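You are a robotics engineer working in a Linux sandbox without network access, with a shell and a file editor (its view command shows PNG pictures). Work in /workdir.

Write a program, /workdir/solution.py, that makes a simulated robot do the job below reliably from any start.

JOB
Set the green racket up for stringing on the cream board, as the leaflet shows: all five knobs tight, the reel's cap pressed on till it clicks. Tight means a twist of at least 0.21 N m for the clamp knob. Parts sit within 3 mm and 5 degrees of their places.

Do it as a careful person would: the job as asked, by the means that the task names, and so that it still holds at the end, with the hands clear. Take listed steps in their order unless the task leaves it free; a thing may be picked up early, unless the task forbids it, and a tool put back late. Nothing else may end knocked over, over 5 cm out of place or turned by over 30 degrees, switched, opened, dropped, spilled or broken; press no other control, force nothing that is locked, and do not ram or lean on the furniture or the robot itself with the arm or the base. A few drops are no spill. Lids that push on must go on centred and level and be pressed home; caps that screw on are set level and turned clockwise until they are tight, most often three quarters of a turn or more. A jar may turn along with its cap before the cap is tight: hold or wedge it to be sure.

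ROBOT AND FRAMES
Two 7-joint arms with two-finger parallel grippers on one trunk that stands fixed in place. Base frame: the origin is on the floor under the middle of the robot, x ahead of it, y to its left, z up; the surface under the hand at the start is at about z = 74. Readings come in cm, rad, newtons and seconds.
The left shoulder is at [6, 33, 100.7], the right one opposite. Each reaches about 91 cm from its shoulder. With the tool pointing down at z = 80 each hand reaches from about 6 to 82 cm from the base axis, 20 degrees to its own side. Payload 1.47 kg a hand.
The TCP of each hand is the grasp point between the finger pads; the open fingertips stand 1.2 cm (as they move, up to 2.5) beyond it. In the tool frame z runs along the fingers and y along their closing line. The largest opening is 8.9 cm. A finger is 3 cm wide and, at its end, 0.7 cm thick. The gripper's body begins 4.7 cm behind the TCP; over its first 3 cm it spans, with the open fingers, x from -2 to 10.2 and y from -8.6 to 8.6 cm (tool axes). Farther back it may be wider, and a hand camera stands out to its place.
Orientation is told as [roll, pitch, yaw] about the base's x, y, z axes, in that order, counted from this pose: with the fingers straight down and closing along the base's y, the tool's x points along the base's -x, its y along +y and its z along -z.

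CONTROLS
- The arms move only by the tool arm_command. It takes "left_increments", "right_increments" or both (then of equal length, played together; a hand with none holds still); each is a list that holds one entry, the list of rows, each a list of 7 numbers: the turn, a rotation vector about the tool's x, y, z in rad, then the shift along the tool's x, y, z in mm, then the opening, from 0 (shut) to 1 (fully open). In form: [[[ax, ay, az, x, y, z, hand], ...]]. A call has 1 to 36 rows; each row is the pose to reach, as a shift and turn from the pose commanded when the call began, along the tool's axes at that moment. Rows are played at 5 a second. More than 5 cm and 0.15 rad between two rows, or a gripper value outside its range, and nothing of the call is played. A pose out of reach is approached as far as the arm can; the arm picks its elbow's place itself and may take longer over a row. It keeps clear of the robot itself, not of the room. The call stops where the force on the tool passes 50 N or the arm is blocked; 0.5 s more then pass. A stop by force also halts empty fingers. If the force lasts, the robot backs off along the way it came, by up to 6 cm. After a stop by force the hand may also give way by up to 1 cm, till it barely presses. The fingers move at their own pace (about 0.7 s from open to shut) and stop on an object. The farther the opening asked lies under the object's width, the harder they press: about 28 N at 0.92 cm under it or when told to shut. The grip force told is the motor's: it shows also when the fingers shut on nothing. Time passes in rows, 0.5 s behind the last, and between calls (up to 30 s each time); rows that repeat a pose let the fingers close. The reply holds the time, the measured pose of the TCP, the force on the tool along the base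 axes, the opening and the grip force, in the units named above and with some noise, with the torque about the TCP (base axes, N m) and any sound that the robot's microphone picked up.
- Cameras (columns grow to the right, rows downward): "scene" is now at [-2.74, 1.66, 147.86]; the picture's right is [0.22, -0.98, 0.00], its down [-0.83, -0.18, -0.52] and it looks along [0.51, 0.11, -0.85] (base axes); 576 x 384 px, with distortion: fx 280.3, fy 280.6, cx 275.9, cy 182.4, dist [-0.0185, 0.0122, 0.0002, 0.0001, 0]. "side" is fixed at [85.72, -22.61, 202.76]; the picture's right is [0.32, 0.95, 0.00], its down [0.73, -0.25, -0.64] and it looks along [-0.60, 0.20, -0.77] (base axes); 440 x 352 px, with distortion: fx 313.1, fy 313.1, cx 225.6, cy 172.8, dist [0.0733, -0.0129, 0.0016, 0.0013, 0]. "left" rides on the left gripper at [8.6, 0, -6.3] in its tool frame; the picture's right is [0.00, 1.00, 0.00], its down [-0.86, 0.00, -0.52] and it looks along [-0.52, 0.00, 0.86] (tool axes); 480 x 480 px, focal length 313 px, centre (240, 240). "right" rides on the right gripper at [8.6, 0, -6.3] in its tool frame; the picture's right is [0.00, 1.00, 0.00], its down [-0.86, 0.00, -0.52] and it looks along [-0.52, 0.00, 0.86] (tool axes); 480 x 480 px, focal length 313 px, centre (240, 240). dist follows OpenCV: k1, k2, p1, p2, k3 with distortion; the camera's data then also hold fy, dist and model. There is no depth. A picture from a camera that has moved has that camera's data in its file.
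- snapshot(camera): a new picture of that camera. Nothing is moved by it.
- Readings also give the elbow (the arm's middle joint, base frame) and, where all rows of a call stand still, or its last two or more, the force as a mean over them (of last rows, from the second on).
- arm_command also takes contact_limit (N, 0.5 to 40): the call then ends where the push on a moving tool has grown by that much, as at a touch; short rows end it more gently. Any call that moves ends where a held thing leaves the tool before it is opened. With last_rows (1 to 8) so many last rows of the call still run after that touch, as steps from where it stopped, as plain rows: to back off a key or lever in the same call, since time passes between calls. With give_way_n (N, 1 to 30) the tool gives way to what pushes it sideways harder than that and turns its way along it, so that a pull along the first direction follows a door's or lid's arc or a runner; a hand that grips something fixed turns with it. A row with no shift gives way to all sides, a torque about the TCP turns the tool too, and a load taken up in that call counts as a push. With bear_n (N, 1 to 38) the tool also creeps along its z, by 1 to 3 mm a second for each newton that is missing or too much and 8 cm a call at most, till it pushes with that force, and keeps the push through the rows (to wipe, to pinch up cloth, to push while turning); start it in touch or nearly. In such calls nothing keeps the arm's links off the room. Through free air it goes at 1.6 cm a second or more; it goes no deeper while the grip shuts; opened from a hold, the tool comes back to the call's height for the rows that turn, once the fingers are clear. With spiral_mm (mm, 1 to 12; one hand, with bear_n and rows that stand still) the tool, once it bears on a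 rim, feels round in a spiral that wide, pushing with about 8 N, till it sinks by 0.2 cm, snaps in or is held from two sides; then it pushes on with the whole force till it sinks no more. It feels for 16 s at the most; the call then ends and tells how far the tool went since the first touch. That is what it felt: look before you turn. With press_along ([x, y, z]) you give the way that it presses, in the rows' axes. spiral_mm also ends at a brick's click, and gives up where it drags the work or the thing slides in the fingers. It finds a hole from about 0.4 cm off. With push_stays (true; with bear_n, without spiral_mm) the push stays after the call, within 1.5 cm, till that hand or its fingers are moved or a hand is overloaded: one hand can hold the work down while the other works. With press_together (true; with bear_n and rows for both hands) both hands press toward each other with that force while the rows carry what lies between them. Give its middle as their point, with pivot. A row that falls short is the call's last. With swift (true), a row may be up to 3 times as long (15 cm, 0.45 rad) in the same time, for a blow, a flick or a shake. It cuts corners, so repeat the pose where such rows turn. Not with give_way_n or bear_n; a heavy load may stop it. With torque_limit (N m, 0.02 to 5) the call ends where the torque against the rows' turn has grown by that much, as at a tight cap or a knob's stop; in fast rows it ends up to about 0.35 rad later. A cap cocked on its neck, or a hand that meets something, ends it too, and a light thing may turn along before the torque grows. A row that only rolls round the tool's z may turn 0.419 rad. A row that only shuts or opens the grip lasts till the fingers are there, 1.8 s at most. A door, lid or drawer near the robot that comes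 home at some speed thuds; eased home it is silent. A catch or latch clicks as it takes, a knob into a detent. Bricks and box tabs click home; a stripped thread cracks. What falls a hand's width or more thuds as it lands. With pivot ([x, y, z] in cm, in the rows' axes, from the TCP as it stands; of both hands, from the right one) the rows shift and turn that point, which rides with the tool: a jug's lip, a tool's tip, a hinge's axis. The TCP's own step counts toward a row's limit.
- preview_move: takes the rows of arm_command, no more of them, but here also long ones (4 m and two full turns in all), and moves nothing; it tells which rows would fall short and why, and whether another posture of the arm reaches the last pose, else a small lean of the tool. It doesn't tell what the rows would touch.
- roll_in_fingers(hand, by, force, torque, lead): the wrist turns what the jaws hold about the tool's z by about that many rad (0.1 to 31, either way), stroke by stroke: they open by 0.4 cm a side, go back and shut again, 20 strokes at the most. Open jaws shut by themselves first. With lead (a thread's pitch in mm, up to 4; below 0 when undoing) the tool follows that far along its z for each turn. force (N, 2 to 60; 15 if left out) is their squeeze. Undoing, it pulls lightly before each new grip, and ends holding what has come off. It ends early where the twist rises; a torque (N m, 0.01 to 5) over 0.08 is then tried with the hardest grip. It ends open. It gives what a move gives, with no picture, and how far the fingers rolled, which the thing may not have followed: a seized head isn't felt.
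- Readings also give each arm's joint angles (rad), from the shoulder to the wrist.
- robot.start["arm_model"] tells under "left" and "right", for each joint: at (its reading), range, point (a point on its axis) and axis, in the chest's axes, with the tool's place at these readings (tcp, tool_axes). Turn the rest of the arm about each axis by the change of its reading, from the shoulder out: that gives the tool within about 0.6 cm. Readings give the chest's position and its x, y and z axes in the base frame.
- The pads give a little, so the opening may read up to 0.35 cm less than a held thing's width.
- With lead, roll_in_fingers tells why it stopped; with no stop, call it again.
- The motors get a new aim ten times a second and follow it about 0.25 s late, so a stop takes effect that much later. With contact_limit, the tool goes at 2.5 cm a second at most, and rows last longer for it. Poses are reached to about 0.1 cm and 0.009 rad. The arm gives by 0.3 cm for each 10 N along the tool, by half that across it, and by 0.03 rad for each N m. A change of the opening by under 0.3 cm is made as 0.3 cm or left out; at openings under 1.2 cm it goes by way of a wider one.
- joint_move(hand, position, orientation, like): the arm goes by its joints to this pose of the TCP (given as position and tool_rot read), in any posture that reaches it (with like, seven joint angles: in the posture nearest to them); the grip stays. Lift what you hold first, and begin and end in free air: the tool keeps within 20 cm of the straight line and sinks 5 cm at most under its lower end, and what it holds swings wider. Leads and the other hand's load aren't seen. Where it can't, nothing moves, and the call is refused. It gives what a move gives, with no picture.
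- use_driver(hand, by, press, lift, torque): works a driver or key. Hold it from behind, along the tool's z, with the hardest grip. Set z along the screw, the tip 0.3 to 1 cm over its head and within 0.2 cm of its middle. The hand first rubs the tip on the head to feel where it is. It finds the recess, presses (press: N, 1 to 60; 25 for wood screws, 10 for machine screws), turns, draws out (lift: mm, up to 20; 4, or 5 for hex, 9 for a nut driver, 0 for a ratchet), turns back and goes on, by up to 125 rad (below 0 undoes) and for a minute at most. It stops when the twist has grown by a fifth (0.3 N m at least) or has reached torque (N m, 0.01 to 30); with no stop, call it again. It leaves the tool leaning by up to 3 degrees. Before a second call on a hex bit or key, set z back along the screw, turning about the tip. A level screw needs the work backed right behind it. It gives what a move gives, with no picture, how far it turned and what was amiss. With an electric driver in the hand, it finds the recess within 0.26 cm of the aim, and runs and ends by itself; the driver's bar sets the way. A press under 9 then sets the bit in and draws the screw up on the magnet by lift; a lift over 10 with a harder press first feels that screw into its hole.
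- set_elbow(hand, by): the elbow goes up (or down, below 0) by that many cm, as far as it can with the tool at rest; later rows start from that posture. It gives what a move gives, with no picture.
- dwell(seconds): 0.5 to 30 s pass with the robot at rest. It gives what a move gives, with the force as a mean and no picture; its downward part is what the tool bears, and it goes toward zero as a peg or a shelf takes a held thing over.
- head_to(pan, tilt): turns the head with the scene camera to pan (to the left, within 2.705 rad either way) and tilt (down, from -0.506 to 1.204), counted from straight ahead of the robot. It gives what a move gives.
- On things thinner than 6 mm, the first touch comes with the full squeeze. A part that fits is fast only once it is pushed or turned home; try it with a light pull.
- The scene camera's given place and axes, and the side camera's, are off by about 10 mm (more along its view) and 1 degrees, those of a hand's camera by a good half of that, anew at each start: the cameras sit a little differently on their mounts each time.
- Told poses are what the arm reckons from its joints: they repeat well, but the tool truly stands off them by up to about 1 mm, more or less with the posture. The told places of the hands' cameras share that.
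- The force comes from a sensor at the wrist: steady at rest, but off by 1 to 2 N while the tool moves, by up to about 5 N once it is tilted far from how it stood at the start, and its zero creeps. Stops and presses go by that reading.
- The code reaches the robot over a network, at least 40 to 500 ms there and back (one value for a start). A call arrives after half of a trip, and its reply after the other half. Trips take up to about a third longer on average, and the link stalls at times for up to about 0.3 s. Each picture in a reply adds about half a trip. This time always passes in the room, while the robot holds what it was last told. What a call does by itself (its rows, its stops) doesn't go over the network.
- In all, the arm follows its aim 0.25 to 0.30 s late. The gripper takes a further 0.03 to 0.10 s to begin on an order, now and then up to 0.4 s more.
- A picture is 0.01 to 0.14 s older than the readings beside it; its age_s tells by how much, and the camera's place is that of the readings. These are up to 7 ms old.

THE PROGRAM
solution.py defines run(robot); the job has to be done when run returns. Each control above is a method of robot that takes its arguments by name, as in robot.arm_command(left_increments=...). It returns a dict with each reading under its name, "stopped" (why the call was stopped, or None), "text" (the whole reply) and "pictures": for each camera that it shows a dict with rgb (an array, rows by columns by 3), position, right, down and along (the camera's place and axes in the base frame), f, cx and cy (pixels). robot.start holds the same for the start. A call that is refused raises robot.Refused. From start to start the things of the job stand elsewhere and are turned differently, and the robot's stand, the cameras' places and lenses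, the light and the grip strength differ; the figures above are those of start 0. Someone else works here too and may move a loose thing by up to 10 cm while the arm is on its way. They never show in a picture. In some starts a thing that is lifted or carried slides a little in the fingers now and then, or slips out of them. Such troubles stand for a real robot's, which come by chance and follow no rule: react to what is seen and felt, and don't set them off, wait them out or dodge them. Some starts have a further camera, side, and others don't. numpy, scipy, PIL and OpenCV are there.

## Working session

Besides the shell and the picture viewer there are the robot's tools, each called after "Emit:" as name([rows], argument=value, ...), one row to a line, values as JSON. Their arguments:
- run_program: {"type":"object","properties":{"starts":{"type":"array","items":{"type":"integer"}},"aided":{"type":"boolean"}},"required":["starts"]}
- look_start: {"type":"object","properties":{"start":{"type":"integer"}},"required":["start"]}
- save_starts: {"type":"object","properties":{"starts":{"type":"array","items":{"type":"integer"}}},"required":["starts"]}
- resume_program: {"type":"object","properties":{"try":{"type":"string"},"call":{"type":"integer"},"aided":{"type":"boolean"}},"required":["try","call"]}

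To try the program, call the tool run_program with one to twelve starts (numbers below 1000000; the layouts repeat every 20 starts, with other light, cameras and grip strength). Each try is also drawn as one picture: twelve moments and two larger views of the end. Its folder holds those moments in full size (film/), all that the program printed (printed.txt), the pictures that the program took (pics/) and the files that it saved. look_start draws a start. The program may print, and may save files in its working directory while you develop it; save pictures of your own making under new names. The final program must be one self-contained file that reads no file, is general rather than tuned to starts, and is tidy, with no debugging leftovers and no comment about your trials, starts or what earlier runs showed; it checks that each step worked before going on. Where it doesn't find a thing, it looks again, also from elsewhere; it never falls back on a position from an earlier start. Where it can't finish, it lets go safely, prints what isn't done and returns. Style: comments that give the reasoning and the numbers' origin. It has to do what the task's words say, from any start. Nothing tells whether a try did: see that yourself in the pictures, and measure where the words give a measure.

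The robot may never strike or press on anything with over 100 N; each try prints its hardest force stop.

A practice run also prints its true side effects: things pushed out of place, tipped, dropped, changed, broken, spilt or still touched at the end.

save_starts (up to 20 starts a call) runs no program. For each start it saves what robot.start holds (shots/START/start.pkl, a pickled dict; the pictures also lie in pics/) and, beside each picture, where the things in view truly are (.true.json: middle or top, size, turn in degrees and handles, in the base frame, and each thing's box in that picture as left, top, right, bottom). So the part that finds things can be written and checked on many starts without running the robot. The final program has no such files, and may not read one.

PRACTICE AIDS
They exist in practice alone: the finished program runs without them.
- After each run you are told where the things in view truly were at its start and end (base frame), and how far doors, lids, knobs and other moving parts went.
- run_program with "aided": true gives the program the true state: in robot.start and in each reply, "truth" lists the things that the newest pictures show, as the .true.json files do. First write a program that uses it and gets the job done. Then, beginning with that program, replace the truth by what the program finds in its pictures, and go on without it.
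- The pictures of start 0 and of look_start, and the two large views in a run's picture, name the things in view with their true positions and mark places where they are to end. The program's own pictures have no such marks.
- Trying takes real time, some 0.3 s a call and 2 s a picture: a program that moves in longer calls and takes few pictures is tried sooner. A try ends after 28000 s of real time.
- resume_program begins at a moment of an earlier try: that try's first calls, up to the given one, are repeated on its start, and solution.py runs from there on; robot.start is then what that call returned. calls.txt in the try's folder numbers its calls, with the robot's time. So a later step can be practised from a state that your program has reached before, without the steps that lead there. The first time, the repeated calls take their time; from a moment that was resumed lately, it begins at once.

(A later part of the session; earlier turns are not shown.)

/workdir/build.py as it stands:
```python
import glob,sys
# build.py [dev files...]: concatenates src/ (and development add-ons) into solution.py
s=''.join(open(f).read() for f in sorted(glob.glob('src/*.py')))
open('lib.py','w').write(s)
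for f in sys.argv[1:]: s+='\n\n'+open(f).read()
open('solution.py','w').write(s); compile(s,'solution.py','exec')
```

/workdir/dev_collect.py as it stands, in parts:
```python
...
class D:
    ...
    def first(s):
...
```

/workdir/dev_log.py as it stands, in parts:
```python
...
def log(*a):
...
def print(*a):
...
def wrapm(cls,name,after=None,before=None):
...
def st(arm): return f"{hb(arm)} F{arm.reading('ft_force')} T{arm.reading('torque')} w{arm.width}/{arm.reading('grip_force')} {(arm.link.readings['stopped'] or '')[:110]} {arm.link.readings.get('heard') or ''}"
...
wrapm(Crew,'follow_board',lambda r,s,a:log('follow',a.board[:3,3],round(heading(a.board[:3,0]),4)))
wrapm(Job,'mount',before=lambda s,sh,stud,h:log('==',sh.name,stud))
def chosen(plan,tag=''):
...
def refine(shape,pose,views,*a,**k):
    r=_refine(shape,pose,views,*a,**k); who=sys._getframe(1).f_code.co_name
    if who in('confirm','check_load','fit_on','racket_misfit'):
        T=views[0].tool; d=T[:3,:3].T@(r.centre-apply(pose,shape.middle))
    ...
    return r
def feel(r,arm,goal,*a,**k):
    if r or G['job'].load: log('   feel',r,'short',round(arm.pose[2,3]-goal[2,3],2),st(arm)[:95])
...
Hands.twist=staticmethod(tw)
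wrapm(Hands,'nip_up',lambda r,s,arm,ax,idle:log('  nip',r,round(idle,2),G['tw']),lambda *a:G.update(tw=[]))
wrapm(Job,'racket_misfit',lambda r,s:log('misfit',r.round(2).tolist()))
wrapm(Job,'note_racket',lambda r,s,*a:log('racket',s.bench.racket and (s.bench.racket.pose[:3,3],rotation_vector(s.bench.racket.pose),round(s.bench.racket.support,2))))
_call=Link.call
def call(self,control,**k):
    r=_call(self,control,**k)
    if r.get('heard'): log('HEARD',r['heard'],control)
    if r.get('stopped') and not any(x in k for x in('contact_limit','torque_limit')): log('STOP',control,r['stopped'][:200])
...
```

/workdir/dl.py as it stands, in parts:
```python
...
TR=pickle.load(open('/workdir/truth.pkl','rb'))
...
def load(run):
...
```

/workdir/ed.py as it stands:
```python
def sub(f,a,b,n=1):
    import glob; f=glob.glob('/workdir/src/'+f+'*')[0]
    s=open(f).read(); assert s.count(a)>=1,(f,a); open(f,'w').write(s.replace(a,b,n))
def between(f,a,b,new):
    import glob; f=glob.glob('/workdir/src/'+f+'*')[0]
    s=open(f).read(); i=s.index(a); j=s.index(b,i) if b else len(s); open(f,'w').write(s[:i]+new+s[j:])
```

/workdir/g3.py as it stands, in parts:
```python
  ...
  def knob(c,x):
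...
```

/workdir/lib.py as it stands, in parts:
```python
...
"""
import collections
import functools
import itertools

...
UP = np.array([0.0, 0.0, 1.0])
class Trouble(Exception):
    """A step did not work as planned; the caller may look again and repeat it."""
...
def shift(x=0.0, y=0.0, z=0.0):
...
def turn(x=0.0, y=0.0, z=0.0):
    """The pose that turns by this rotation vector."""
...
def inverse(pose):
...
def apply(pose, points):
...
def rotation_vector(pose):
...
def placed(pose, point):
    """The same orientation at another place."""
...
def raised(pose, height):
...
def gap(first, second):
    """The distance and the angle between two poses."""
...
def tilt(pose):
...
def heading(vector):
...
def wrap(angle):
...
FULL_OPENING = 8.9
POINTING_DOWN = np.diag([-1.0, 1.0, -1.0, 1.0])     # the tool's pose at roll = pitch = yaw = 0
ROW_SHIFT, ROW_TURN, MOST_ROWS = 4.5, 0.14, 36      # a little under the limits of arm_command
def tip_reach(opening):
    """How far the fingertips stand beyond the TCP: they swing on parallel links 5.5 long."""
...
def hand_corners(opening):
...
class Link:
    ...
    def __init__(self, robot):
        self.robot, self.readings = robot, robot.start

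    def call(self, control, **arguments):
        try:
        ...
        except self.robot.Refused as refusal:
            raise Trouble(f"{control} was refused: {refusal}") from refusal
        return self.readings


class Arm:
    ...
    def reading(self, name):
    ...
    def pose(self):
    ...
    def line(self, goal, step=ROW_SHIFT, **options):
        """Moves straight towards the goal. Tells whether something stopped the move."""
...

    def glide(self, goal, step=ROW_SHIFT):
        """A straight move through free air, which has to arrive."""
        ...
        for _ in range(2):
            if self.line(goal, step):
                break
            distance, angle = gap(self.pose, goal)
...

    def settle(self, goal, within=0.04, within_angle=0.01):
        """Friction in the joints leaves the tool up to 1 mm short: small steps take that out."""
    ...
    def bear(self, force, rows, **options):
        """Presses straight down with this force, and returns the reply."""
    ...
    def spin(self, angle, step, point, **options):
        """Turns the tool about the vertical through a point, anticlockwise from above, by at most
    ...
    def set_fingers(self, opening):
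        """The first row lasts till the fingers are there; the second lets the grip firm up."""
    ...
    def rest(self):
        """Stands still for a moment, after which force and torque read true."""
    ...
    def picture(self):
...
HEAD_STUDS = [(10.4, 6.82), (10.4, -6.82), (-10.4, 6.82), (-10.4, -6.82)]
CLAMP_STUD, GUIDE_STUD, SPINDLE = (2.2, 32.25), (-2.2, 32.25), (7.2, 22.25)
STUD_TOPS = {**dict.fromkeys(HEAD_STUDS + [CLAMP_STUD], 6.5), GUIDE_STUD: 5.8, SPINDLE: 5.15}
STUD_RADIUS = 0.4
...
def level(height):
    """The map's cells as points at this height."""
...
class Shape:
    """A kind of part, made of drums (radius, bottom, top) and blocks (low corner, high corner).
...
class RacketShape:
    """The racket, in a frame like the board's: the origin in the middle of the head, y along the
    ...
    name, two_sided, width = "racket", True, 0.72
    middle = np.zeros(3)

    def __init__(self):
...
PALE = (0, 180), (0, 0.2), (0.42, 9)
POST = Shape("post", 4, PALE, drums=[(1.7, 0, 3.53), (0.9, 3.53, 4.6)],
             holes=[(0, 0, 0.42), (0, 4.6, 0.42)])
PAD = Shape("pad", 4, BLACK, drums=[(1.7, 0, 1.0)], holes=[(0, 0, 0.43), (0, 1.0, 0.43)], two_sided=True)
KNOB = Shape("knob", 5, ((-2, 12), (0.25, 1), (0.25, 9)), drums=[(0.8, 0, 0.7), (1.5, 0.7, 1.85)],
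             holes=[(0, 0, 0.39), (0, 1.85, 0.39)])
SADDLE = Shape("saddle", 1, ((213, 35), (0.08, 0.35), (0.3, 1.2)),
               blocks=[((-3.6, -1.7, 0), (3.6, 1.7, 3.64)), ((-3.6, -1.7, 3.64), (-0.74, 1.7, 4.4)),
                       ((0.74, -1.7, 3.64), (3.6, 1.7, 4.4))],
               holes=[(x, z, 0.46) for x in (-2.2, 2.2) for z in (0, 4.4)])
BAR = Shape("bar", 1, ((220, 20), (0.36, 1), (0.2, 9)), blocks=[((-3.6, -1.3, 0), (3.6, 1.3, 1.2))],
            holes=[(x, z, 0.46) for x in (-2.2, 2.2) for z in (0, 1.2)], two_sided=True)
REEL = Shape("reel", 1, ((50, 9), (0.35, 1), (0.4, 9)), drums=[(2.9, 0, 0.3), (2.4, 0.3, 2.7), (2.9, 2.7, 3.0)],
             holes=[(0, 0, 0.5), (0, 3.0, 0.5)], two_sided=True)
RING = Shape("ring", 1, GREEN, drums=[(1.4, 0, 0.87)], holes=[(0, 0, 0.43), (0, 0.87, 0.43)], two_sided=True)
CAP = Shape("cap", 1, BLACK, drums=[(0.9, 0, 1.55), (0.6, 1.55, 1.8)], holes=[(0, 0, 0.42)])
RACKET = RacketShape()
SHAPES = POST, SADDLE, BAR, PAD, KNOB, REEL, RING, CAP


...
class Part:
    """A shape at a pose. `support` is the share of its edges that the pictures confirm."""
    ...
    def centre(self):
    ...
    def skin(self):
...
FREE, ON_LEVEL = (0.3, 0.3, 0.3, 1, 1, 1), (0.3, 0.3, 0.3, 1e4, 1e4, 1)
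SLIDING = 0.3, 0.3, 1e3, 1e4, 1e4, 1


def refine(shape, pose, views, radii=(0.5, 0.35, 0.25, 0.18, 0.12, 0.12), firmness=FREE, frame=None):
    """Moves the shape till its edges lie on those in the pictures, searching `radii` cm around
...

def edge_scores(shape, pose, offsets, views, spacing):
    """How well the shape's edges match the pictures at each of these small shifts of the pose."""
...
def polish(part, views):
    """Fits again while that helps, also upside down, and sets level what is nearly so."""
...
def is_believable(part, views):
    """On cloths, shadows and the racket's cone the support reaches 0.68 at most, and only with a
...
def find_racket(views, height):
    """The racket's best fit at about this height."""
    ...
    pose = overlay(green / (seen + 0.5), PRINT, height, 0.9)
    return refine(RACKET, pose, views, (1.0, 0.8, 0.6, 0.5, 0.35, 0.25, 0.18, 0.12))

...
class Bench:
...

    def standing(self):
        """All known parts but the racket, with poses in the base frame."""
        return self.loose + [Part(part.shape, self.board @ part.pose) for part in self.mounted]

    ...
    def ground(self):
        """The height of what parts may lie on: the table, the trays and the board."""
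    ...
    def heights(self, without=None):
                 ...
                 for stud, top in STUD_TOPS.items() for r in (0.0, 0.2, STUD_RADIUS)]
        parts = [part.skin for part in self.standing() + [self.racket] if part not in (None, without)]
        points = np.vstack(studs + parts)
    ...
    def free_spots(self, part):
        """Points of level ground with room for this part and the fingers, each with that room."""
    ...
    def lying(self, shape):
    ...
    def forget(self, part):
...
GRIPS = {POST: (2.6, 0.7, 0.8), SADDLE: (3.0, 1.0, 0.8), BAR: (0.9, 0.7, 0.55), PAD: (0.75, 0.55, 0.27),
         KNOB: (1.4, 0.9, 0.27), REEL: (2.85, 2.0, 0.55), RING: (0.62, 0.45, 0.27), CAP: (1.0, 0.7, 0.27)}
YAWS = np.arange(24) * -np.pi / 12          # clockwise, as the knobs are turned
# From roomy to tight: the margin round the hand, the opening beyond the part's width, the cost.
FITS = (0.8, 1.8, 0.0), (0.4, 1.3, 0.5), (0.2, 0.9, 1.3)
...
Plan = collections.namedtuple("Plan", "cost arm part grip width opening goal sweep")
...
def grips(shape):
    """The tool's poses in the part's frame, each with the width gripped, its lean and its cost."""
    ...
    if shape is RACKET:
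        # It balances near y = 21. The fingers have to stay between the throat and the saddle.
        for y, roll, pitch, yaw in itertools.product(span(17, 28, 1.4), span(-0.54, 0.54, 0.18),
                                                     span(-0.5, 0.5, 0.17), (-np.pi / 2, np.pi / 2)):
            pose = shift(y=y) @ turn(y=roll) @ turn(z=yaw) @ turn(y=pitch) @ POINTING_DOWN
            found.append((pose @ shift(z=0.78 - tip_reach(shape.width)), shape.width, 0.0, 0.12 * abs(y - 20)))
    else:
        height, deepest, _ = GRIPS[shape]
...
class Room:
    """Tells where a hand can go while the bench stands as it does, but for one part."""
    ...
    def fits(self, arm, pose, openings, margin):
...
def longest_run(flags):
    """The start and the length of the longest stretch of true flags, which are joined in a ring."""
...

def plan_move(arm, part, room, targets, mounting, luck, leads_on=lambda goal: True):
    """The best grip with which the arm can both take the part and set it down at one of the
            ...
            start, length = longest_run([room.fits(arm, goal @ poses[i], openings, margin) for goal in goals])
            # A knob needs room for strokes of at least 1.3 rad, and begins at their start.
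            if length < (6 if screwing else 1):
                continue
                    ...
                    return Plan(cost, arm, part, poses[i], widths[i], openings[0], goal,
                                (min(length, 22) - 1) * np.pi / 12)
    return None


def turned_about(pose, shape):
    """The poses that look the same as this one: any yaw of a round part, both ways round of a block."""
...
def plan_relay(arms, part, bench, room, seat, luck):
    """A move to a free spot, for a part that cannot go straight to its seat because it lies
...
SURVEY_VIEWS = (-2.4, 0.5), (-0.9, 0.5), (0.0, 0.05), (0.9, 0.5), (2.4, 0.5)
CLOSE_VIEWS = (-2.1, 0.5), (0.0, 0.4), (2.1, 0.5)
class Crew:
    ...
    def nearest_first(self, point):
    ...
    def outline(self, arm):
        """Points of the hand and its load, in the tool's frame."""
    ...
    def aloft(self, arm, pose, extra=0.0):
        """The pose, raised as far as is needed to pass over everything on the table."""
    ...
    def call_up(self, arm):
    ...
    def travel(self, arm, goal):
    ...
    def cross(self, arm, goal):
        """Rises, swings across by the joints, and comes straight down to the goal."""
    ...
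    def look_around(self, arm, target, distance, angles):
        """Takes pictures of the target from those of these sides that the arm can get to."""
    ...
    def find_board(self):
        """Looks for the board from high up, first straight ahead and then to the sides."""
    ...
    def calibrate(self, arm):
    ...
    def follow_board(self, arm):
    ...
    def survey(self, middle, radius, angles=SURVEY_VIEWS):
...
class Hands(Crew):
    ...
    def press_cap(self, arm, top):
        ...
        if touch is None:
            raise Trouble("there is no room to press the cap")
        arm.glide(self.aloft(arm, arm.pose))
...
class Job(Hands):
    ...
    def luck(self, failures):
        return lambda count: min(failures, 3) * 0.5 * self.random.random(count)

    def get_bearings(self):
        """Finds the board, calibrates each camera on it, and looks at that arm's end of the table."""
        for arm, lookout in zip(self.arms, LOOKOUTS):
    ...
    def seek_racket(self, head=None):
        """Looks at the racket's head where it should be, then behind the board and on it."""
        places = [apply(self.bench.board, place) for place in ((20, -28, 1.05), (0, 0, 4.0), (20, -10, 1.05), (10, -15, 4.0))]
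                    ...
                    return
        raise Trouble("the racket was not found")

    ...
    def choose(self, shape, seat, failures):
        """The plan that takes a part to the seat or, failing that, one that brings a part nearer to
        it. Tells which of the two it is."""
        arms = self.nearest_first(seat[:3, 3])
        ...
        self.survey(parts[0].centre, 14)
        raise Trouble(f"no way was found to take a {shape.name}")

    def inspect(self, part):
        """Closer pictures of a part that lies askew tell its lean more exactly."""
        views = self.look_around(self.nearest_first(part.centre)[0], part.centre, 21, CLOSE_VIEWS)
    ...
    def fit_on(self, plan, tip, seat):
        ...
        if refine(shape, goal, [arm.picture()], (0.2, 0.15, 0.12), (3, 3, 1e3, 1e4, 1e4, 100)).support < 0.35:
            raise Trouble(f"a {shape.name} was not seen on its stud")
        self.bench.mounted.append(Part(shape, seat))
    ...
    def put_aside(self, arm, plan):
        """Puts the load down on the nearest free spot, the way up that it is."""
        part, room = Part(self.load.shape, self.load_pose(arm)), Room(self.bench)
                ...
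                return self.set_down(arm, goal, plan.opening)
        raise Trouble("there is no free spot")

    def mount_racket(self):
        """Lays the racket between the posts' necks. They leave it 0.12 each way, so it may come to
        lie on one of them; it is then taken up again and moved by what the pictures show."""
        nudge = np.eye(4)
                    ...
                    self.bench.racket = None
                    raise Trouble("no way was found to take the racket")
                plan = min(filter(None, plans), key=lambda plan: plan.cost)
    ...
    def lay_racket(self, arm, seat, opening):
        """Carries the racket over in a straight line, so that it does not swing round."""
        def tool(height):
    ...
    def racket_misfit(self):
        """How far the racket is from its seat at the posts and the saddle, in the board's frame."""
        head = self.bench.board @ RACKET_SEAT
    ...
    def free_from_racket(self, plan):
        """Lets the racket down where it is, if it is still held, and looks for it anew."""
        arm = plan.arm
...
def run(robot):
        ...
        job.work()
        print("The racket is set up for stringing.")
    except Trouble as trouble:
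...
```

View /workdir/v/a.png

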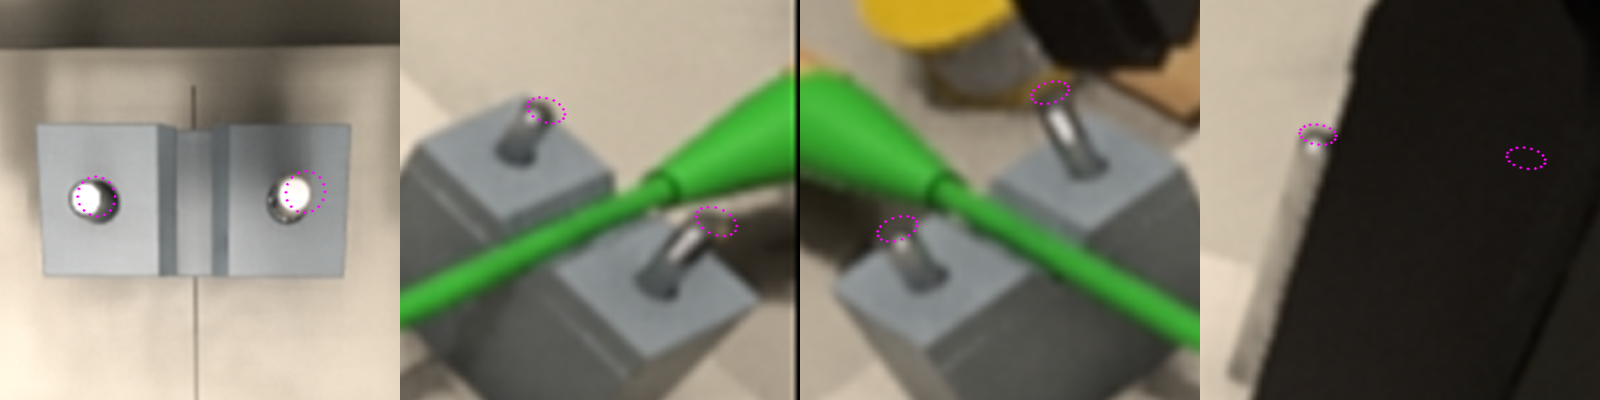

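```bash
cd /workdir; export OMP_NUM_THREADS=1; cat > src/80_handling.py <<'E'


# ------------------------------------------------------------------------- handling the parts

KNOB_FREE_TURN = 28.0   # once its thread has caught, a knob turns by 34 or more till it is tight
KNOB_TWIST = 0.31       # N m: half as much again as is asked, and less than the weakest grip passes on


class Hands(Crew):
    """Takes parts up, puts them down, and works on them."""

    def __init__(self, robot):
        super().__init__(robot)
        self.held_width = 0.0   # the opening that the load left when it was gripped

    def load_pose(self, arm):
        return arm.pose @ self.load.pose

    def is_holding(self, arm):
        return self.load is not None and arm.width > self.held_width - 0.45

    def approach(self, plan):
        """Brings the open fingers to just above the part."""
        arm, part = plan.arm, plan.part
        self.call_up(arm)
        arm.glide(self.aloft(arm, arm.pose))
        arm.set_fingers(plan.opening)
        pick = part.pose @ plan.grip
        tips = apply(pick, hand_corners(round(plan.opening, 1)))[:, 2].min()
        top = part.pose[2, 3] + 0.4 if part.shape is RACKET else part.skin[:, 2].max()
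        # A loose part that has been moved under the hand reaches up to 5.4: below that, go by feel.
        self.travel(arm, raised(pick, max(top + 1.5, self.bench.floor + 6.2) - tips))
        if top + 1.8 < self.bench.floor + 6.2 and arm.feel(raised(pick, top + 1.5 - tips), 0.5):
            raise Trouble(f"something was in the way above a {part.shape.name}")

    @staticmethod
    def reach_round(plan):
        """Lowers the open fingers on both sides of the part."""
        arm, pick = plan.arm, plan.part.pose @ plan.grip
        if arm.feel(pick) and arm.pose[2, 3] > pick[2, 3] + 0.15:
            raise Trouble(f"something was in the way beside a {plan.part.shape.name}")
        if gap(arm.pose, pick)[0] > 0.06:
            arm.line(pick)

    def take(self, plan):
        """Grips the part and lifts it."""
        arm, part = plan.arm, plan.part
        self.approach(plan)
        self.confirm(arm, part)
        self.reach_round(plan)
        arm.set_fingers(0.0)
        if not -0.5 < arm.width - plan.width < 0.3:     # the pads and the rubber parts give a little
            raise Trouble(f"the grip on a {part.shape.name} was {arm.width:.1f} wide")
        # The fingers centre the part and square it to themselves; across them it stays as it lay.
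        off = inverse(arm.pose) @ part.pose @ plan.grip
        kept = shift(off[0, 3], 0, off[2, 3]) @ turn(y=rotation_vector(off)[1])
        self.load, self.held_width = Part(part.shape, kept @ inverse(plan.grip)), arm.width
        self.bench.forget(part)
        arm.glide(raised(arm.pose, 1.5), 0.75)
        arm.glide(self.aloft(arm, arm.pose), 2.5)

    @staticmethod
    def confirm(arm, part):
        """A last look from close by, since anything loose may have been moved in the meantime."""
        views = [arm.picture()]
        if part.shape is RACKET:    # little more than the shaft is in sight, which says least about its length
            fit = refine(RACKET, part.pose, views, firmness=(0.3, 20, 1e3, 1e4, 1e4, 300),
                         frame=part.pose @ shift(y=RACKET.balance))
        else:
            fit = refine(part.shape, part.pose, views, firmness=SLIDING)
        if fit.support < 0.45 or gap(fit.pose, part.pose)[0] > 0.6:
            raise Trouble(f"a {part.shape.name} was not where it had been seen")
        part.pose = fit.pose

    def check_load(self, arm):
        """Looks whether the part is still in the fingers, and how far it has slid in them.
        Gives the picture."""
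        view, shape = arm.picture(), self.load.shape
        if not self.is_holding(arm):
            raise Trouble(f"a {shape.name} slipped out of the fingers")
        expected, pads = view.tool @ self.load.pose, view.tool @ shift(z=tip_reach(arm.width) - 0.7)
        # Between the fingers a part can slide and pitch; the racket's round shaft can also roll.
        firmness = 15, 1e3, 15, 60 if shape is RACKET else 1e4, 40, 1e4
        fit = max((refine(shape, pads @ turn(y=pitch) @ inverse(pads) @ expected, [view], FROM_AFAR, firmness, pads)
                   for pitch in (0, 0.1, -0.1, 0.2, -0.2)), key=lambda fit: fit.support)
        # One picture tells depth to about 0.1 only, so a smaller change is not believed.
        moved = np.linalg.norm(fit.skin[::20] - apply(expected, shape.skin[::20]), axis=1).max()
        if moved > 0.15 and fit.support > support_at(shape, expected, [view]) + 0.08:
            self.load.pose = inverse(view.tool) @ fit.pose
        return view

    def bring(self, arm, goal, height):
        """Carries the load to a place `height` above its goal, and checks it there. Gives the picture."""
        before = self.load.pose
        self.travel(arm, raised(goal, height) @ inverse(before))
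        view = self.check_load(arm)
        if gap(before, self.load.pose)[1] > 0.3:
            raise Trouble(f"a {self.load.shape.name} has turned in the fingers")
        return view

    def let_go(self, arm, opening, rise):
        arm.set_fingers(opening)
        self.load = None
        arm.glide(raised(arm.pose, rise), 1.5)

    def set_down(self, arm, goal, opening):
        """Puts the load down on level ground."""
        shape = self.load.shape
        self.bring(arm, goal, 3.0)
        if not arm.feel(raised(goal, -0.6) @ inverse(self.load.pose), 0.3, 4.0):
            raise Trouble(f"a {shape.name} met no ground where it was to be put down")
        if not self.is_holding(arm):
            raise Trouble(f"a {shape.name} slipped out of the fingers")
        self.bench.loose.append(Part(shape, placed(goal, (*self.load_pose(arm)[:2, 3], goal[2, 3]))))
        self.let_go(arm, opening, 4.0)

    def slide_on(self, arm, seat, tip, slack):
        """Lowers the load over its stud, whose tip is `tip` above the seat, till it is within
        `slack` of the seat. The seat is a pose in the board's frame."""
        def tool(height):
            return arm.board @ raised(seat, height) @ inverse(self.load.pose)

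        def height():
            return (self.load_pose(arm) - arm.board @ seat)[2, 3]

        view = self.bring(arm, arm.board @ seat, tip + 1.8)
        # Beside its stud, a part that goes right down to the board would feel just as if it were seated.
        doubtful = seat[2, 3] == 0 and refine(STUD, arm.board @ seat, [view], (0.25, 0.18, 0.12), SLIDING).support < 0.45
        for attempt in range(3):
            if attempt == (0 if doubtful else 2):
                self.follow_board(arm)
                self.bring(arm, arm.board @ seat, tip + 1.8)
            arm.settle(tool(tip + 0.45))
            if arm.feel(tool(-0.5), 0.25) and self.is_holding(arm):
                # A bore that is only 0.3 to 0.6 mm wider than the stud often catches on the tip's chamfer.
                if height() > slack:
                    arm.bear(8.0, 3, spiral_mm=4.0)
                if abs(height()) < slack:
                    return
            arm.line(raised(arm.pose, tip + 1.8 - height()), 1.0)
            self.check_load(arm)
        raise Trouble(f"a {self.load.shape.name} did not go over its stud")

    def start_thread(self, arm, sweep):
        """Turns the knob that rests on its stud till a light pull no longer lifts it."""
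        start = arm.pose
        for _ in range(3):
            arm.spin(-min(sweep, 2.6), 0.13, self.load_pose(arm)[:3, 3], bear_n=4.0)
            down = arm.pose
            if arm.feel(raised(down, 0.7), 0.1, 4.0) and arm.pose[2, 3] < down[2, 3] + 0.25:
                return
            arm.settle(raised(start, 0.7))
            arm.feel(raised(start, -0.4), 0.2, 4.0)
            arm.bear(8.0, 3, spiral_mm=3.0)
        raise Trouble("a knob did not catch its thread")

    def screw_down(self, plan, free_turn):
        """Screws the knob down in strokes; `free_turn` is how far it is sure to turn freely.
        The thread takes it down by 0.7 in all, so the fingers can take it at one height throughout."""
        arm, start, axis = plan.arm, plan.part.pose @ plan.grip, plan.part.pose[:3, 3]
        upright = tilt(start @ POINTING_DOWN) < 0.04 and np.hypot(*(start[:3, 3] - axis)[:2]) < 0.15
        self.approach(plan)
        self.reach_round(plan)

        def way_back():
            return (heading(start[:3, 1]) - heading(arm.pose[:3, 1]) + 0.3) % (2 * np.pi) - 0.3

        def turn_back():
            arm.set_fingers(plan.opening)
            if abs(way_back()) > 0.05:
                arm.spin(way_back(), 0.4 if upright else 0.13, axis)
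            arm.settle(start, 0.05)

        turned = 0.0
        for _ in range(60):
            arm.set_fingers(0.0)
            if abs(arm.width - KNOB.width) > 0.5:
                raise Trouble("a knob was not felt on its stud")
            # A fast stroke stops too late to be trusted near the end of the thread.
            free = free_turn - turned
            fast = upright and free > 1.5
            met = arm.spin(-min(plan.sweep, free if fast else 3.4), 0.4 if fast else 0.13 if free > 1.5 else 0.1,
                           axis, torque_limit=0.15)
            turned += way_back()
            turn_back()
            if met and self.nip_up(arm, axis):
                self.let_go(arm, plan.opening, 4.0)
                return
            if met:
                turn_back()
            if turned > 50:
                break
        raise Trouble("a knob did not get tight")

    @staticmethod
    def twist(arm, axis):
        """The torque on the hand about the vertical through `axis`, at rest."""
        arm.rest()
        return (arm.reading("torque") + np.cross((arm.pose[:3, 3] - axis) / 100, arm.reading("ft_force")))[2]

    def nip_up(self, arm, axis):
        """Grips the knob and turns it on in small steps, weighing the twist after each. A stop by
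        torque cannot be used for this: the hand backs off after it, and takes the knob along."""
        idle, most = self.twist(arm, axis), 0.0
        arm.set_fingers(0.0)
        for step in range(24):
            arm.spin(-0.035, 0.1, axis)
            twist = self.twist(arm, axis) - idle
            most = max(most, twist)
            if twist > KNOB_TWIST or (most > 0.26 and twist < most - 0.06):     # or the fingers ride over the lobes
                return True
            if step > 10 and most < 0.08:
                break
        return False

    def press_home(self, arm, touch):
        """Presses on the cap's dome with the shut fingertips till it clicks; `touch` is the tool's
        pose on it. Held by its sides, the cap would slide in the fingers first."""
        self.call_up(arm)
        arm.glide(self.aloft(arm, arm.pose))
        arm.set_fingers(0.0)
        self.travel(arm, raised(touch, 2.0))
        arm.settle(raised(touch, 1.5))
        if not arm.feel(raised(touch, -0.6), 0.2, 5.0):
            raise Trouble("the cap was not felt under the fingertips")
        for force in 10, 16, 22, 30, 38:
            if not self.link.has_clicked:
                arm.bear(force, 8)
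        for _ in range(4):      # 38 N is the most that can be asked for; the arm gives 0.03 for each N
            if not self.link.has_clicked:
                arm.play([raised(arm.pose, -0.08)] * 3)
        arm.line(raised(arm.pose, 3.0), 1.0)
        if not self.link.has_clicked:
            raise Trouble("the cap did not click")
E
cat > src/90_job.py <<'E'


# --------------------------------------------------------------------------------- the job

CLAMP = (0.0, CLAMP_STUD[1])    # the middle between the two studs of the saddle and the bar
# The leaflet's steps: each part with its studs, and the height of its underside over the board.
STEPS = [(POST, HEAD_STUDS, 0.0), (SADDLE, [CLAMP], 0.0), (RACKET, [(0.0, 0.0)], 4.0), (BAR, [CLAMP], 4.4),
         (PAD, HEAD_STUDS, 4.6), (KNOB, HEAD_STUDS + [CLAMP_STUD], 5.6),
         (REEL, [SPINDLE], 0.0), (RING, [SPINDLE], 3.0), (CAP, [SPINDLE], 3.9)]
# Where to look, in the board's frame: past both its ends first, where the parts are laid out.
LOOKOUTS = (6, 50), (-1, -34), (16, 30), (0, 10), (14, -20), (2, 68), (0, -52)


class Job(Hands):
    def __init__(self, robot):
        super().__init__(robot)
        self.random = np.random.default_rng(0)
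        self.to_do = [(shape, shift(*stud, height)) for shape, studs, height in STEPS for stud in studs]
        self.plan = None        # of the move that is being made

    def persist(self, step, tries, recover):
        """Repeats a step till it works. The step is told how often it has failed."""
        for failures in range(tries):
            self.plan = None
            try:
                return step(failures)
            except Trouble as trouble:
                if failures == tries - 1:
                    raise
                print(f"Trying again, since {trouble}.")
            with contextlib.suppress(Trouble):      # whatever is amiss then comes up in the next try
                recover()
        return None

    def luck(self, failures):
        return lambda count: min(failures, 3) * 0.5 * self.random.random(count)

    def cheapest(self, plans):
        """A change of arms takes time, and so do short strokes on a knob."""
        return min(filter(None, plans), default=None, key=lambda plan: (
            plan.cost + 0.7 * (plan.arm in self.parked) - 0.25 * plan.sweep * (plan.part.shape is KNOB)))

    def get_bearings(self):
        """Finds the board, calibrates each camera on it, and looks at that arm's end of the table."""
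        self.find_board()
        for arm, lookout in zip(self.arms, LOOKOUTS):
            views = self.persist(lambda _, arm=arm: self.calibrate(arm), 3, self.find_board)
            views += self.survey(apply(self.bench.board, (*lookout, 0)), 24)
        self.note_racket(views, self.bench.floor + 3.15)
        if self.bench.racket is None:
            self.seek_racket()
        self.bench.rest = self.bench.racket.pose

    def note_racket(self, views, height):
        racket = find_racket(views, height) if len(views) > 1 else None
        self.bench.racket = racket if racket and racket.support > 0.5 else None

    def seek_racket(self, head=None):
        """Looks at the racket's head where it should be, then behind the board and on it."""
        places = apply(self.bench.board, [(20, -28, 1.05), (0, 0, 4.0), (20, -10, 1.05), (10, -15, 4.0)])
        for place in ([] if head is None else [head]) + list(places):
            for arm in self.nearest_first(place):
                self.note_racket(self.look_around(arm, place, 33, SURVEY_VIEWS), place[2])
                if self.bench.racket:
                    return
        raise Trouble("the racket was not found")

    def seek(self, shape, count):
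        """Looks over one stretch of the table after the other till so many parts of a shape are known."""
        for lookout in LOOKOUTS:
            if len(self.bench.lying(shape)) < count:
                self.survey(apply(self.bench.board, (*lookout, 0)), 22)
        if len(self.bench.lying(shape)) < count:
            raise Trouble(f"a {shape.name} was not found")

    def inspect(self, part):
        """Closer pictures of a part that lies askew tell its lean more exactly."""
        part.is_inspected = True
        views = self.look_around(self.nearest_first(part.centre)[0], part.centre, 21, CLOSE_VIEWS)
        if len(views) > 1:
            fit = polish(refine(part.shape, part.pose, views), views)
            if is_believable(fit, views):
                part.pose = fit.pose

    def choose(self, shape, seat, luck):
        """The plan that takes a part to the seat or, failing that, one that brings a part nearer to
        it. Tells whether it is the first kind."""
        shoulder = self.nearest_first(seat[:3, 3])[0].shoulder
        parts = sorted(self.bench.lying(shape),
                       key=lambda part: (round(tilt(part.pose), 1), np.linalg.norm(part.centre - shoulder)))
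        if tilt(parts[0].pose) > 0.01 and not parts[0].is_inspected:
            self.inspect(parts[0])
        for part in parts:
            # A knob has to meet its thread squarely, and only the table sets it quite level.
            if shape is not KNOB or tilt(part.pose) < 0.01:
                room, targets = Room(self.bench, part), [turned_about(seat, shape)]
                plan = self.cheapest(plan_move(arm, part, room, targets, True, luck) for arm in self.arms)
                if plan:
                    return plan, True
        for part in parts:
            plan = plan_relay(self.arms, part, self.bench, Room(self.bench, part), seat, luck)
            if plan:
                return plan, False
        self.survey(parts[0].centre, 14)
        raise Trouble(f"no way was found to take a {shape.name}")

    def mount(self, shape, seat, failures):
        """Puts a part on its stud, by way of a free spot if need be. Gives the mounted part."""
        for _ in range(4):
            self.seek(shape, 1)
            # After a mishap a part may be found on the stud already. A knob may be anywhere on its thread.
            for part in self.bench.lying(shape):
                off = (inverse(self.bench.board) @ part.pose - seat)[:3, 3]
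                if np.hypot(*off[:2]) < 0.3 and abs(off[2]) < (0.9 if shape is KNOB else 0.35) and tilt(part.pose) < 0.1:
                    self.bench.forget(part)
                    return Part(shape, seat)
            self.plan, is_direct = self.choose(shape, self.bench.board @ seat, self.luck(failures))
            self.take(self.plan)
            if is_direct:
                return self.fit_on(self.plan, seat)
            self.set_down(self.plan.arm, self.plan.goal, self.plan.opening)
        raise Trouble(f"a {shape.name} could not be brought to its stud")

    def fit_on(self, plan, seat):
        """Takes the load from above the table to its seat, and leaves it there."""
        arm, shape = plan.arm, plan.part.shape
        seat = placed(inverse(self.bench.board) @ plan.goal, seat[:3, 3])
        tip = STUD_TOPS.get(tuple(seat[:2, 3]), STUD.height) - seat[2, 3]
        if shape is KNOB:       # its thread meets the stud's 0.25 under the tip
            self.slide_on(arm, raised(seat, tip - 0.25), 0.25, 0.17)
            self.start_thread(arm, plan.sweep)
        else:
            self.slide_on(arm, seat, tip, 0.45 if shape is CAP else 0.3)
        left = self.load_pose(arm)
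        self.let_go(arm, plan.opening, max(tip, shape.height) + 1.5)
        if refine(shape, left, [arm.picture()], (0.25, 0.18, 0.12), (3, 3, 3, 1e4, 1e4, 100)).support < 0.35:
            raise Trouble(f"a {shape.name} was not seen on its stud")
        # Where the hand has left it tells the stud's place more exactly than the board's print does.
        return Part(shape, placed(seat, (*apply(inverse(arm.board), left[:3, 3])[:2], seat[2, 3])))

    def tighten(self, knob, failures):
        room, plans = Room(self.bench, knob), []
        for arm in self.arms:
            midway = raised(arm.board @ knob.pose, 0.2)
            plans.append(plan_strokes(arm, Part(KNOB, midway), room, self.luck(failures)))
        self.plan = self.cheapest(plans)
        if self.plan is None:
            raise Trouble("there is no room to turn a knob")
        self.screw_down(self.plan, 0.0 if failures else KNOB_FREE_TURN)

    def press_cap(self, cap):
        room = Room(self.bench, cap)
        for lean, arm in itertools.product((0, 0.1, -0.1, 0.2, -0.2), sorted(self.arms, key=self.parked.__contains__)):
            top = apply(arm.board @ cap.pose, (0, 0, CAP.height))
            for yaw in heading(top - arm.shoulder) + np.array(sorted(wrap(YAWS), key=abs)) + np.pi:
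                touch = shift(*top) @ turn(z=yaw) @ turn(y=lean) @ POINTING_DOWN @ shift(z=-tip_reach(0.0))
                if room.fits(arm, touch, (0.0,), 0.4):
                    return self.press_home(arm, touch)
        raise Trouble("there is no room to press the cap")

    def withdraw(self):
        """Frees the working hand: what it holds is put down, and it rises clear of the table."""
        for arm in set(self.arms) - self.parked:
            if self.is_holding(arm):
                with contextlib.suppress(Trouble):
                    self.put_aside(arm, self.plan)
            if self.is_holding(arm):    # there is no free spot: down it goes where it is
                arm.feel(raised(arm.pose, self.bench.floor - apply(arm.pose, self.outline(arm))[:, 2].min()), 0.4, 4.0)
            self.load = None
            if self.plan and arm is self.plan.arm:
                arm.set_fingers(max(self.plan.opening, min(arm.width + 0.3, FULL_OPENING)))
            arm.line(self.aloft(arm, arm.pose), 1.5)

    def put_aside(self, arm, plan):
        """Puts the load down on the nearest free spot, the way up that it is."""
        if self.load.shape is RACKET:
            raise Trouble("the racket is too long for any free spot")
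        arm.glide(self.aloft(arm, arm.pose), 1.5, contact_limit=8.0)
        part, room = Part(self.load.shape, self.load_pose(arm)), Room(self.bench)
        spots = sorted(self.bench.free_spots(part),
                       key=lambda spot: np.linalg.norm(spot[0] - part.centre) - 3 * min(spot[1], 6))
        lift = part.centre[2] - part.skin[:, 2].min()
        for (point, _), yaw in itertools.product(spots[:30], sorted(wrap(YAWS), key=abs)):
            goal = shift(*(point + lift * UP)) @ turn(z=yaw) @ shift(*-part.centre) @ part.pose
            if room.fits(arm, goal @ inverse(self.load.pose), (plan.opening, plan.width), 0.4):
                return self.set_down(arm, goal, plan.opening)
        raise Trouble("there is no free spot")

    def recover(self):
        """Frees the hand after a mishap, and looks where the part is now."""
        if self.plan is None:
            return
        arm, part = self.plan.arm, self.plan.part
        was_taken, where = part not in self.bench.loose, arm.pose[:3, 3]
        known = len(self.bench.lying(part.shape)) + was_taken
        self.withdraw()
        self.bench.forget(part)
        if len(self.bench.lying(part.shape)) < known:
            self.survey(where if was_taken else part.centre, 16)
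            self.seek(part.shape, known)

    def mount_racket(self, seat, failures):
        """Lays the racket between the posts' necks. They leave it 0.12 each way, so it may come to
        lie on one of them; it is then taken up again."""
        if self.bench.racket is None:
            self.seek_racket()
        racket, targets = self.bench.racket, [[self.bench.board @ seat]]
        room = Room(self.bench, racket)
        self.plan = self.cheapest(plan_move(arm, racket, room, targets, True, self.luck(failures - 1)) for arm in self.arms)
        if self.plan is None:
            self.bench.racket = None
            raise Trouble("no way was found to take the racket")
        self.take(self.plan)
        self.lay_racket(self.plan.arm, self.plan.arm.board @ seat, self.plan.opening)
        self.plan = None
        misfit = np.abs(self.racket_misfit(seat)).max()
        if misfit > 0.3:
            raise Trouble(f"the racket lies {10 * misfit:.0f} mm off its seat")
        self.bench.racket = Part(RACKET, self.bench.board @ seat)

    def lay_racket(self, arm, seat, opening):
        """Carries the racket over in a straight line, so that it does not swing round."""
        def tool(height):
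            return raised(seat, height) @ inverse(self.load.pose)

        arm.glide(self.aloft(arm, tool(0)), 2.5)
        self.check_load(arm)
        arm.glide(tool(3.6), 1.5)       # the frame is then just above the studs
        self.check_load(arm)
        arm.settle(tool(3.6), 0.06, 0.003)
        if not arm.feel(tool(1.4), 0.3, 4.0):
            arm.settle(tool(1.4), 0.03, 0.0015)
            arm.feel(tool(-0.25), 0.15, 5.0)
        self.bench.racket = Part(RACKET, self.load_pose(arm))
        self.let_go(arm, opening, 4.0)

    def racket_misfit(self, seat):
        """How far the racket is from its seat at the posts and the saddle, in the board's frame."""
        head = apply(self.bench.board @ seat, (0, 5, 0))
        for arm in self.nearest_first(head):
            views = self.look_around(arm, head, 32, CLOSE_VIEWS)
            if len(views) > 1:
                racket = max((refine(RACKET, pose, views, FROM_AFAR) for pose in (self.bench.racket.pose, arm.board @ seat)),
                             key=lambda fit: fit.support)
                self.bench.racket = racket if racket.support > 0.5 else None
                break
        if self.bench.racket is None:
            self.seek_racket(head)
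        marks = np.array([(*stud, 0) for stud in HEAD_STUDS + [CLAMP]])
        return apply(inverse(arm.board @ seat) @ self.bench.racket.pose, marks) - marks

    def recover_racket(self):
        """Lets the racket down where it is, if it is still held, and looks for it anew."""
        if self.plan is None:
            return
        head = (self.load_pose(self.plan.arm) if self.load else self.plan.part.pose)[:3, 3]
        self.withdraw()
        self.bench.racket = None
        self.seek_racket(np.r_[head[:2], min(head[2], self.bench.floor + 6.1)])

    def work(self):
        self.get_bearings()
        while self.to_do:
            shape, seat = self.to_do[0]
            self.link.has_clicked = False
            if shape is RACKET:
                self.persist(functools.partial(self.mount_racket, seat), 8, self.recover_racket)
            else:
                part = self.persist(functools.partial(self.mount, shape, seat), 8, self.recover)
                self.bench.mounted.append(part)
                if shape is KNOB:
                    self.persist(functools.partial(self.tighten, part), 4, self.withdraw)
                if shape is CAP:
                    self.persist(lambda _, cap=part: self.press_cap(cap), 3, self.withdraw)
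            del self.to_do[0]

    def clear_hands(self):
        for step in [self.withdraw] + [functools.partial(self.park, arm) for arm in self.arms]:
            try:
                step()
            except Trouble as trouble:
                print(f"While clearing the hands, {trouble}.")


def run(robot):
    job = Job(robot)
    try:
        job.work()
        job.plan = None
        print("The racket is set up for stringing.")
    except Trouble as trouble:
        left = collections.Counter(shape.name for shape, _ in job.to_do)
        print(f"Stopped, since {trouble}. Not done:", ", ".join(f"{count} x {name}" for name, count in left.items()))
    job.clear_hands()
E
python3 - <<'E'
from ed import *
sub('10','import collections\n','import collections\nimport contextlib\n')
sub('20','''        self.robot, self.readings = robot, robot.start
''','''        self.robot, self.readings = robot, robot.start
        self.has_clicked = False        # whether the microphone has picked up a snap
''')
sub('20','''from refusal
        return self.readings''','''from refusal
        self.has_clicked |= "snap" in str(self.readings.get("heard"))
        return self.readings''')
sub('20','''    def glide(self, goal, step=ROW_SHIFT):''','''    def glide(self, goal, step=ROW_SHIFT, **options):''')
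sub('20','''            if self.line(goal, step):
                break''','''            if self.line(goal, step, **options):
                break''')
sub('40','''    middle = np.zeros(3)
''','''    middle, balance = np.zeros(3), 21.0     # it balances at this y
''')
sub('40','''RACKET = RacketShape()
''','''RACKET = RacketShape()
STUD = Shape("stud", 0, PALE, drums=[(STUD_RADIUS, 0, 6.5)])
''')
sub('45','''SLIDING = 0.3, 0.3, 1e3, 1e4, 1e4, 1
''','''SLIDING = 0.3, 0.3, 1e3, 1e4, 1e4, 1
FROM_AFAR = 1.0, 0.8, 0.6, 0.5, 0.35, 0.25, 0.18, 0.12      # radii for a first guess that may be far off
''')
sub('45','''views, (1.0, 0.8, 0.6, 0.5, 0.35, 0.25, 0.18, 0.12))''','''views, FROM_AFAR)''')
sub('45','''def edge_scores(''','''def support_at(shape, pose, views):
    return refine(shape, pose, views, (0.12,), (1e4,) * 6).support


def edge_scores(''')
sub('50','''    def standing(self):
        """All known parts but the racket, with poses in the base frame."""
        return self.loose + [Part(part.shape, self.board @ part.pose) for part in self.mounted]''','''    def standing(self, without=None):
        """All known parts but the racket and one other, with poses in the base frame."""
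        return ([part for part in self.loose if part is not without]
                + [Part(part.shape, self.board @ part.pose) for part in self.mounted if part is not without])''')
sub('50','for part in self.standing() + [self.racket] if','for part in self.standing(without) + [self.racket] if')
sub('60','''        # It balances near y = 21. The fingers have to stay between the throat and the saddle.
''','''        # The fingers have to stay between the throat and the saddle. The camera tells best how the
        # racket sits in them from the side of its head, and a hand rolled about the shaft turns
        # any sag of the head into a miss of the posts.
''')
sub('60','''            found.append((pose @ shift(z=0.78 - tip_reach(shape.width)), shape.width, 0.0, 0.12 * abs(y - 20)))''',
'''            found.append((pose @ shift(z=0.78 - tip_reach(shape.width)), shape.width, 0.0,
                          0.12 * abs(y - shape.balance) + 0.8 * (pose[1, 0] > 0) + abs(roll)))''')
sub('60','''def turned_about(pose, shape):''','''def plan_strokes(arm, knob, room, luck):
    """The best grip for turning a knob that is on its stud, at the start of the longest stroke."""
    poses, widths, leans, costs = grips(KNOB)
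    # The knob is round: one yaw of each grip will do, and the poses it is turned through give the others.
    usable = np.flatnonzero((leans < GRIPS[KNOB][2]) & (poses[:, 1, 1] > 0.999))
    costs, goals, plans = costs + 4 * leans + luck(len(costs)), turned_about(knob.pose, KNOB), []
    for i, (margin, play, extra) in itertools.product(usable[np.argsort(costs[usable])], FITS):
        if plans and costs[i] > plans[0].cost + 1.0:
            break
        openings = widths[i] + play, widths[i]
        start, length = longest_run([room.fits(arm, goal @ poses[i], openings, margin) for goal in goals])
        if length >= SHORTEST_STROKE:
            plans.append(Plan(costs[i] + extra, arm, Part(KNOB, goals[start]), poses[i], widths[i], openings[0],
                              goals[start], stroke(length)))
    return min(plans, key=lambda plan: plan.cost - 0.5 * plan.sweep, default=None)


def turned_about(pose, shape):''')
sub('60','''def plan_move(''','''def stroke(length):
    """The angle through so many of the yaws, short of a full turn."""
    return (min(length, 22) - 1) * np.pi / 12


def plan_move(''')
sub('60','''            # A knob needs room for strokes of at least 1.3 rad, and begins at their start.
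            if length < (6 if screwing else 1):''','''            # A knob is turned as it is put on: it begins at the start of a stroke.
            if length < (SHORTEST_STROKE if screwing else 1):''')
sub('60','''goal,
                                (min(length, 22) - 1) * np.pi / 12)''','''goal, stroke(length))''')
sub('60','''# From roomy to tight''','''SHORTEST_STROKE = 6                         # of these yaws: 1.3 rad
# From roomy to tight''')
sub('90','min(failures, 3) * 0.5','np.clip(failures, 0, 3) * 0.5')
E
python3 - <<'E'
s=open('/workdir/dev_log.py').read()
s=s.replace("wrapm(Job,'mount',before=lambda s,sh,stud,h:log('==',sh.name,stud))","wrapm(Job,'mount',before=lambda s,sh,seat,f:log('==',sh.name,seat[:2,3],f))\nwrapm(Hands,'screw_down',before=lambda s,p,f:chosen(p,'screw'))")
s=s.replace("lambda r,s,arm,ax,idle:log('  nip',r,round(idle,2),G['tw'])","lambda r,s,arm,ax:log('  nip',r,G['tw'])")
s=s.replace("lambda r,s:log('misfit'","lambda r,s,seat:log('misfit'")
s=s.replace("if who in('confirm','check_load','fit_on','racket_misfit'):","if who in('confirm','slide_on','fit_on'):")
s=s.replace("def feel(r,","""_cl=Hands.check_load
def cl(self,arm):
    b=self.load.pose; v=_cl(self,arm); D=self.load.pose@inverse(b)
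    log('   load v',v.n,'sup%.2f'%support_at(self.load.shape,v.tool@self.load.pose,[v]),*(() if b is self.load.pose else ('SLID',apply(self.load.pose,self.load.shape.middle)-apply(b,self.load.shape.middle),rotation_vector(D))))
    return v
Hands.check_load=cl
def dump(r,s):
    pickle.dump(dict(board=s.bench.board,rest=s.bench.rest,racket=s.bench.racket.pose,loose=[(p.shape.name,p.pose,p.merit) for p in s.bench.loose],maps=[np.packbits(m) for m in (s.bench.trays,s.bench.cloths,s.bench.bare)],arms=[(a.board,a.mount) for a in s.arms]),open('bench.pkl','wb'))
wrapm(Job,'get_bearings',dump)
_sf=Arm.set_fingers
def sf(arm,o):
    j=G['job']
    if o==0 and j.plan and j.plan.part.shape is RACKET: arm.rest(); log('   empty',st(arm))
    _sf(arm,o)
Arm.set_fingers=sf
def weigh(r,s,p):
    if p.part.shape is RACKET: p.arm.rest(); log('   weighed',st(p.arm),'grip y',apply(inverse(s.load.pose),(0,0,0)))
wrapm(Hands,'take',weigh)
def feel(r,""")
s=s.replace("    r=_call(self,control,**k)\n","    try: r=_call(self,control,**k)\n    except Trouble as t: log('REFUSED',t); raise\n")
open('/workdir/dev_log.py','w').write(s)
E
python3 build.py dev_log.py; python3 -m pyflakes lib.py 2>&1 | head; cat q7.py | head -30
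```

```text
python3.13: No module named pyflakes
from q3 import *
ims=[]
for s in (1,5,6,9,14,15,16,19):
    D=load(f'013_start{s}'); B=D['board']['right']; b=Bench(B,[np.array([6,33,100.]),np.array([6,-33,100.])]); t0=time.process_time()
    for h in 'lr': b.map_ground([v for n,v in D['V'].items() if n.startswith(h+'s')])
    t1=time.process_time()
    b.racket=find_racket([v for n,v in D['V'].items() if n.startswith(('rs','rb'))],B[2,3]+1); b.rest=b.racket.pose
    b.loose=[Part(S[t['name']],shift(*t['centre'])@shift(*-S[t['name']].middle)) for t in truth(D)]
    t2=time.process_time(); H=b.heights(); t3=time.process_time()
    im=cv2.applyColorMap((np.clip(np.sqrt((H-74).clip(0)/10),0,1)*255).astype(np.uint8),cv2.COLORMAP_JET)[...,::-1].copy()
    im[b.bare&(H<74.2)]=(200,200,200)
    for p,r in b.free_spots(b.loose[0]): cv2.circle(im,tuple(int(k) for k in cells(p))[::-1],3,(255,0,255),-1)
    ims.append(im[100:600,50:950][::-1,::-1]); print(round(t1-t0,1),round(t3-t2,2))
show(ims,3,.55)
```

```bash
cd /workdir; python3 - <<'E'
from dl import *
for t in TR[0]: print(t)
E
head -c 600 shots/0/pics/*scene.true.json
```

```text
('brake ring', array([47.4, 57.2, 75.2]), -101.0, 0.0)
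('clamp knob', array([ 32.5, -14.9,  75.7]), 90.0, 0.0)
('clamp knob', array([32.5, -9.1, 75.7]), 90.0, 0.0)
('clamp pad', array([23.8, -8.8, 75.3]), -117.0, 0.0)
('clamp pad', array([ 24.3, -21.6,  75.3]), 81.0, 0.0)
('clamp pad', array([ 26.7, -14.9,  75.3]), -90.0, 0.0)
('clamp pad', array([ 33.4, -36.9,  74.5]), -144.0, 0.0)
('frame post', array([ 38.3, -20.7,  77.1]), -90.0, 0.0)
('frame post', array([38.3, -9.1, 77.1]), -90.0, 0.0)
('frame post', array([ 39.3, -14.8,  77.1]), 134.0, 0.0)
('frame post', array([ 40.4, -32.7,  75.6]), 171.0, 90.0)
('part-strung racket', array([56.5,  3.4, 77.1]), -90.0, 0.0)
('shaft bar', array([52.5, 63. , 75.4]), -90.0, 0.0)
('shaft saddle', array([56.3, 55.9, 77. ]), -47.0, 0.0)
('string reel', array([29.7, 63.2, 75.5]), 18.0, 0.0)
('stringing board', array([37.3, 22.1, 78.3]), -93.0, 0.0)
{"time_s": 0.0, "things": [{"name": "stringing board", "centre": [37.3, 22.1, 78.3], "size": [51.0, 27.0, 8.6], "yaw": -93.0, "tilt": 0, "foot_top_z": [74.0, 82.6], "box": [136, 132, 329, 250]}, {"name": "part-strung racket", "centre": [56.5, 3.4, 77.1], "size": [66.8, 21.7, 2.4], "yaw": -90.0, "tilt": 0, "foot_top_z": [75.9, 78.3], "box": [208, 120, 417, 185]}, {"name": "frame post", "centre": [38.3, -9.1, 77.1], "size": [3.4, 3.4, 4.6], "yaw": -90.0, "tilt": 0, "foot_top_z": [74.8, 79.4], "box": [335, 192, 350, 208]}, {"name": "clamp pad", "centre": [23.8, -8.8, 75.3], "size": [3.4, 3.4, 1.0
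```

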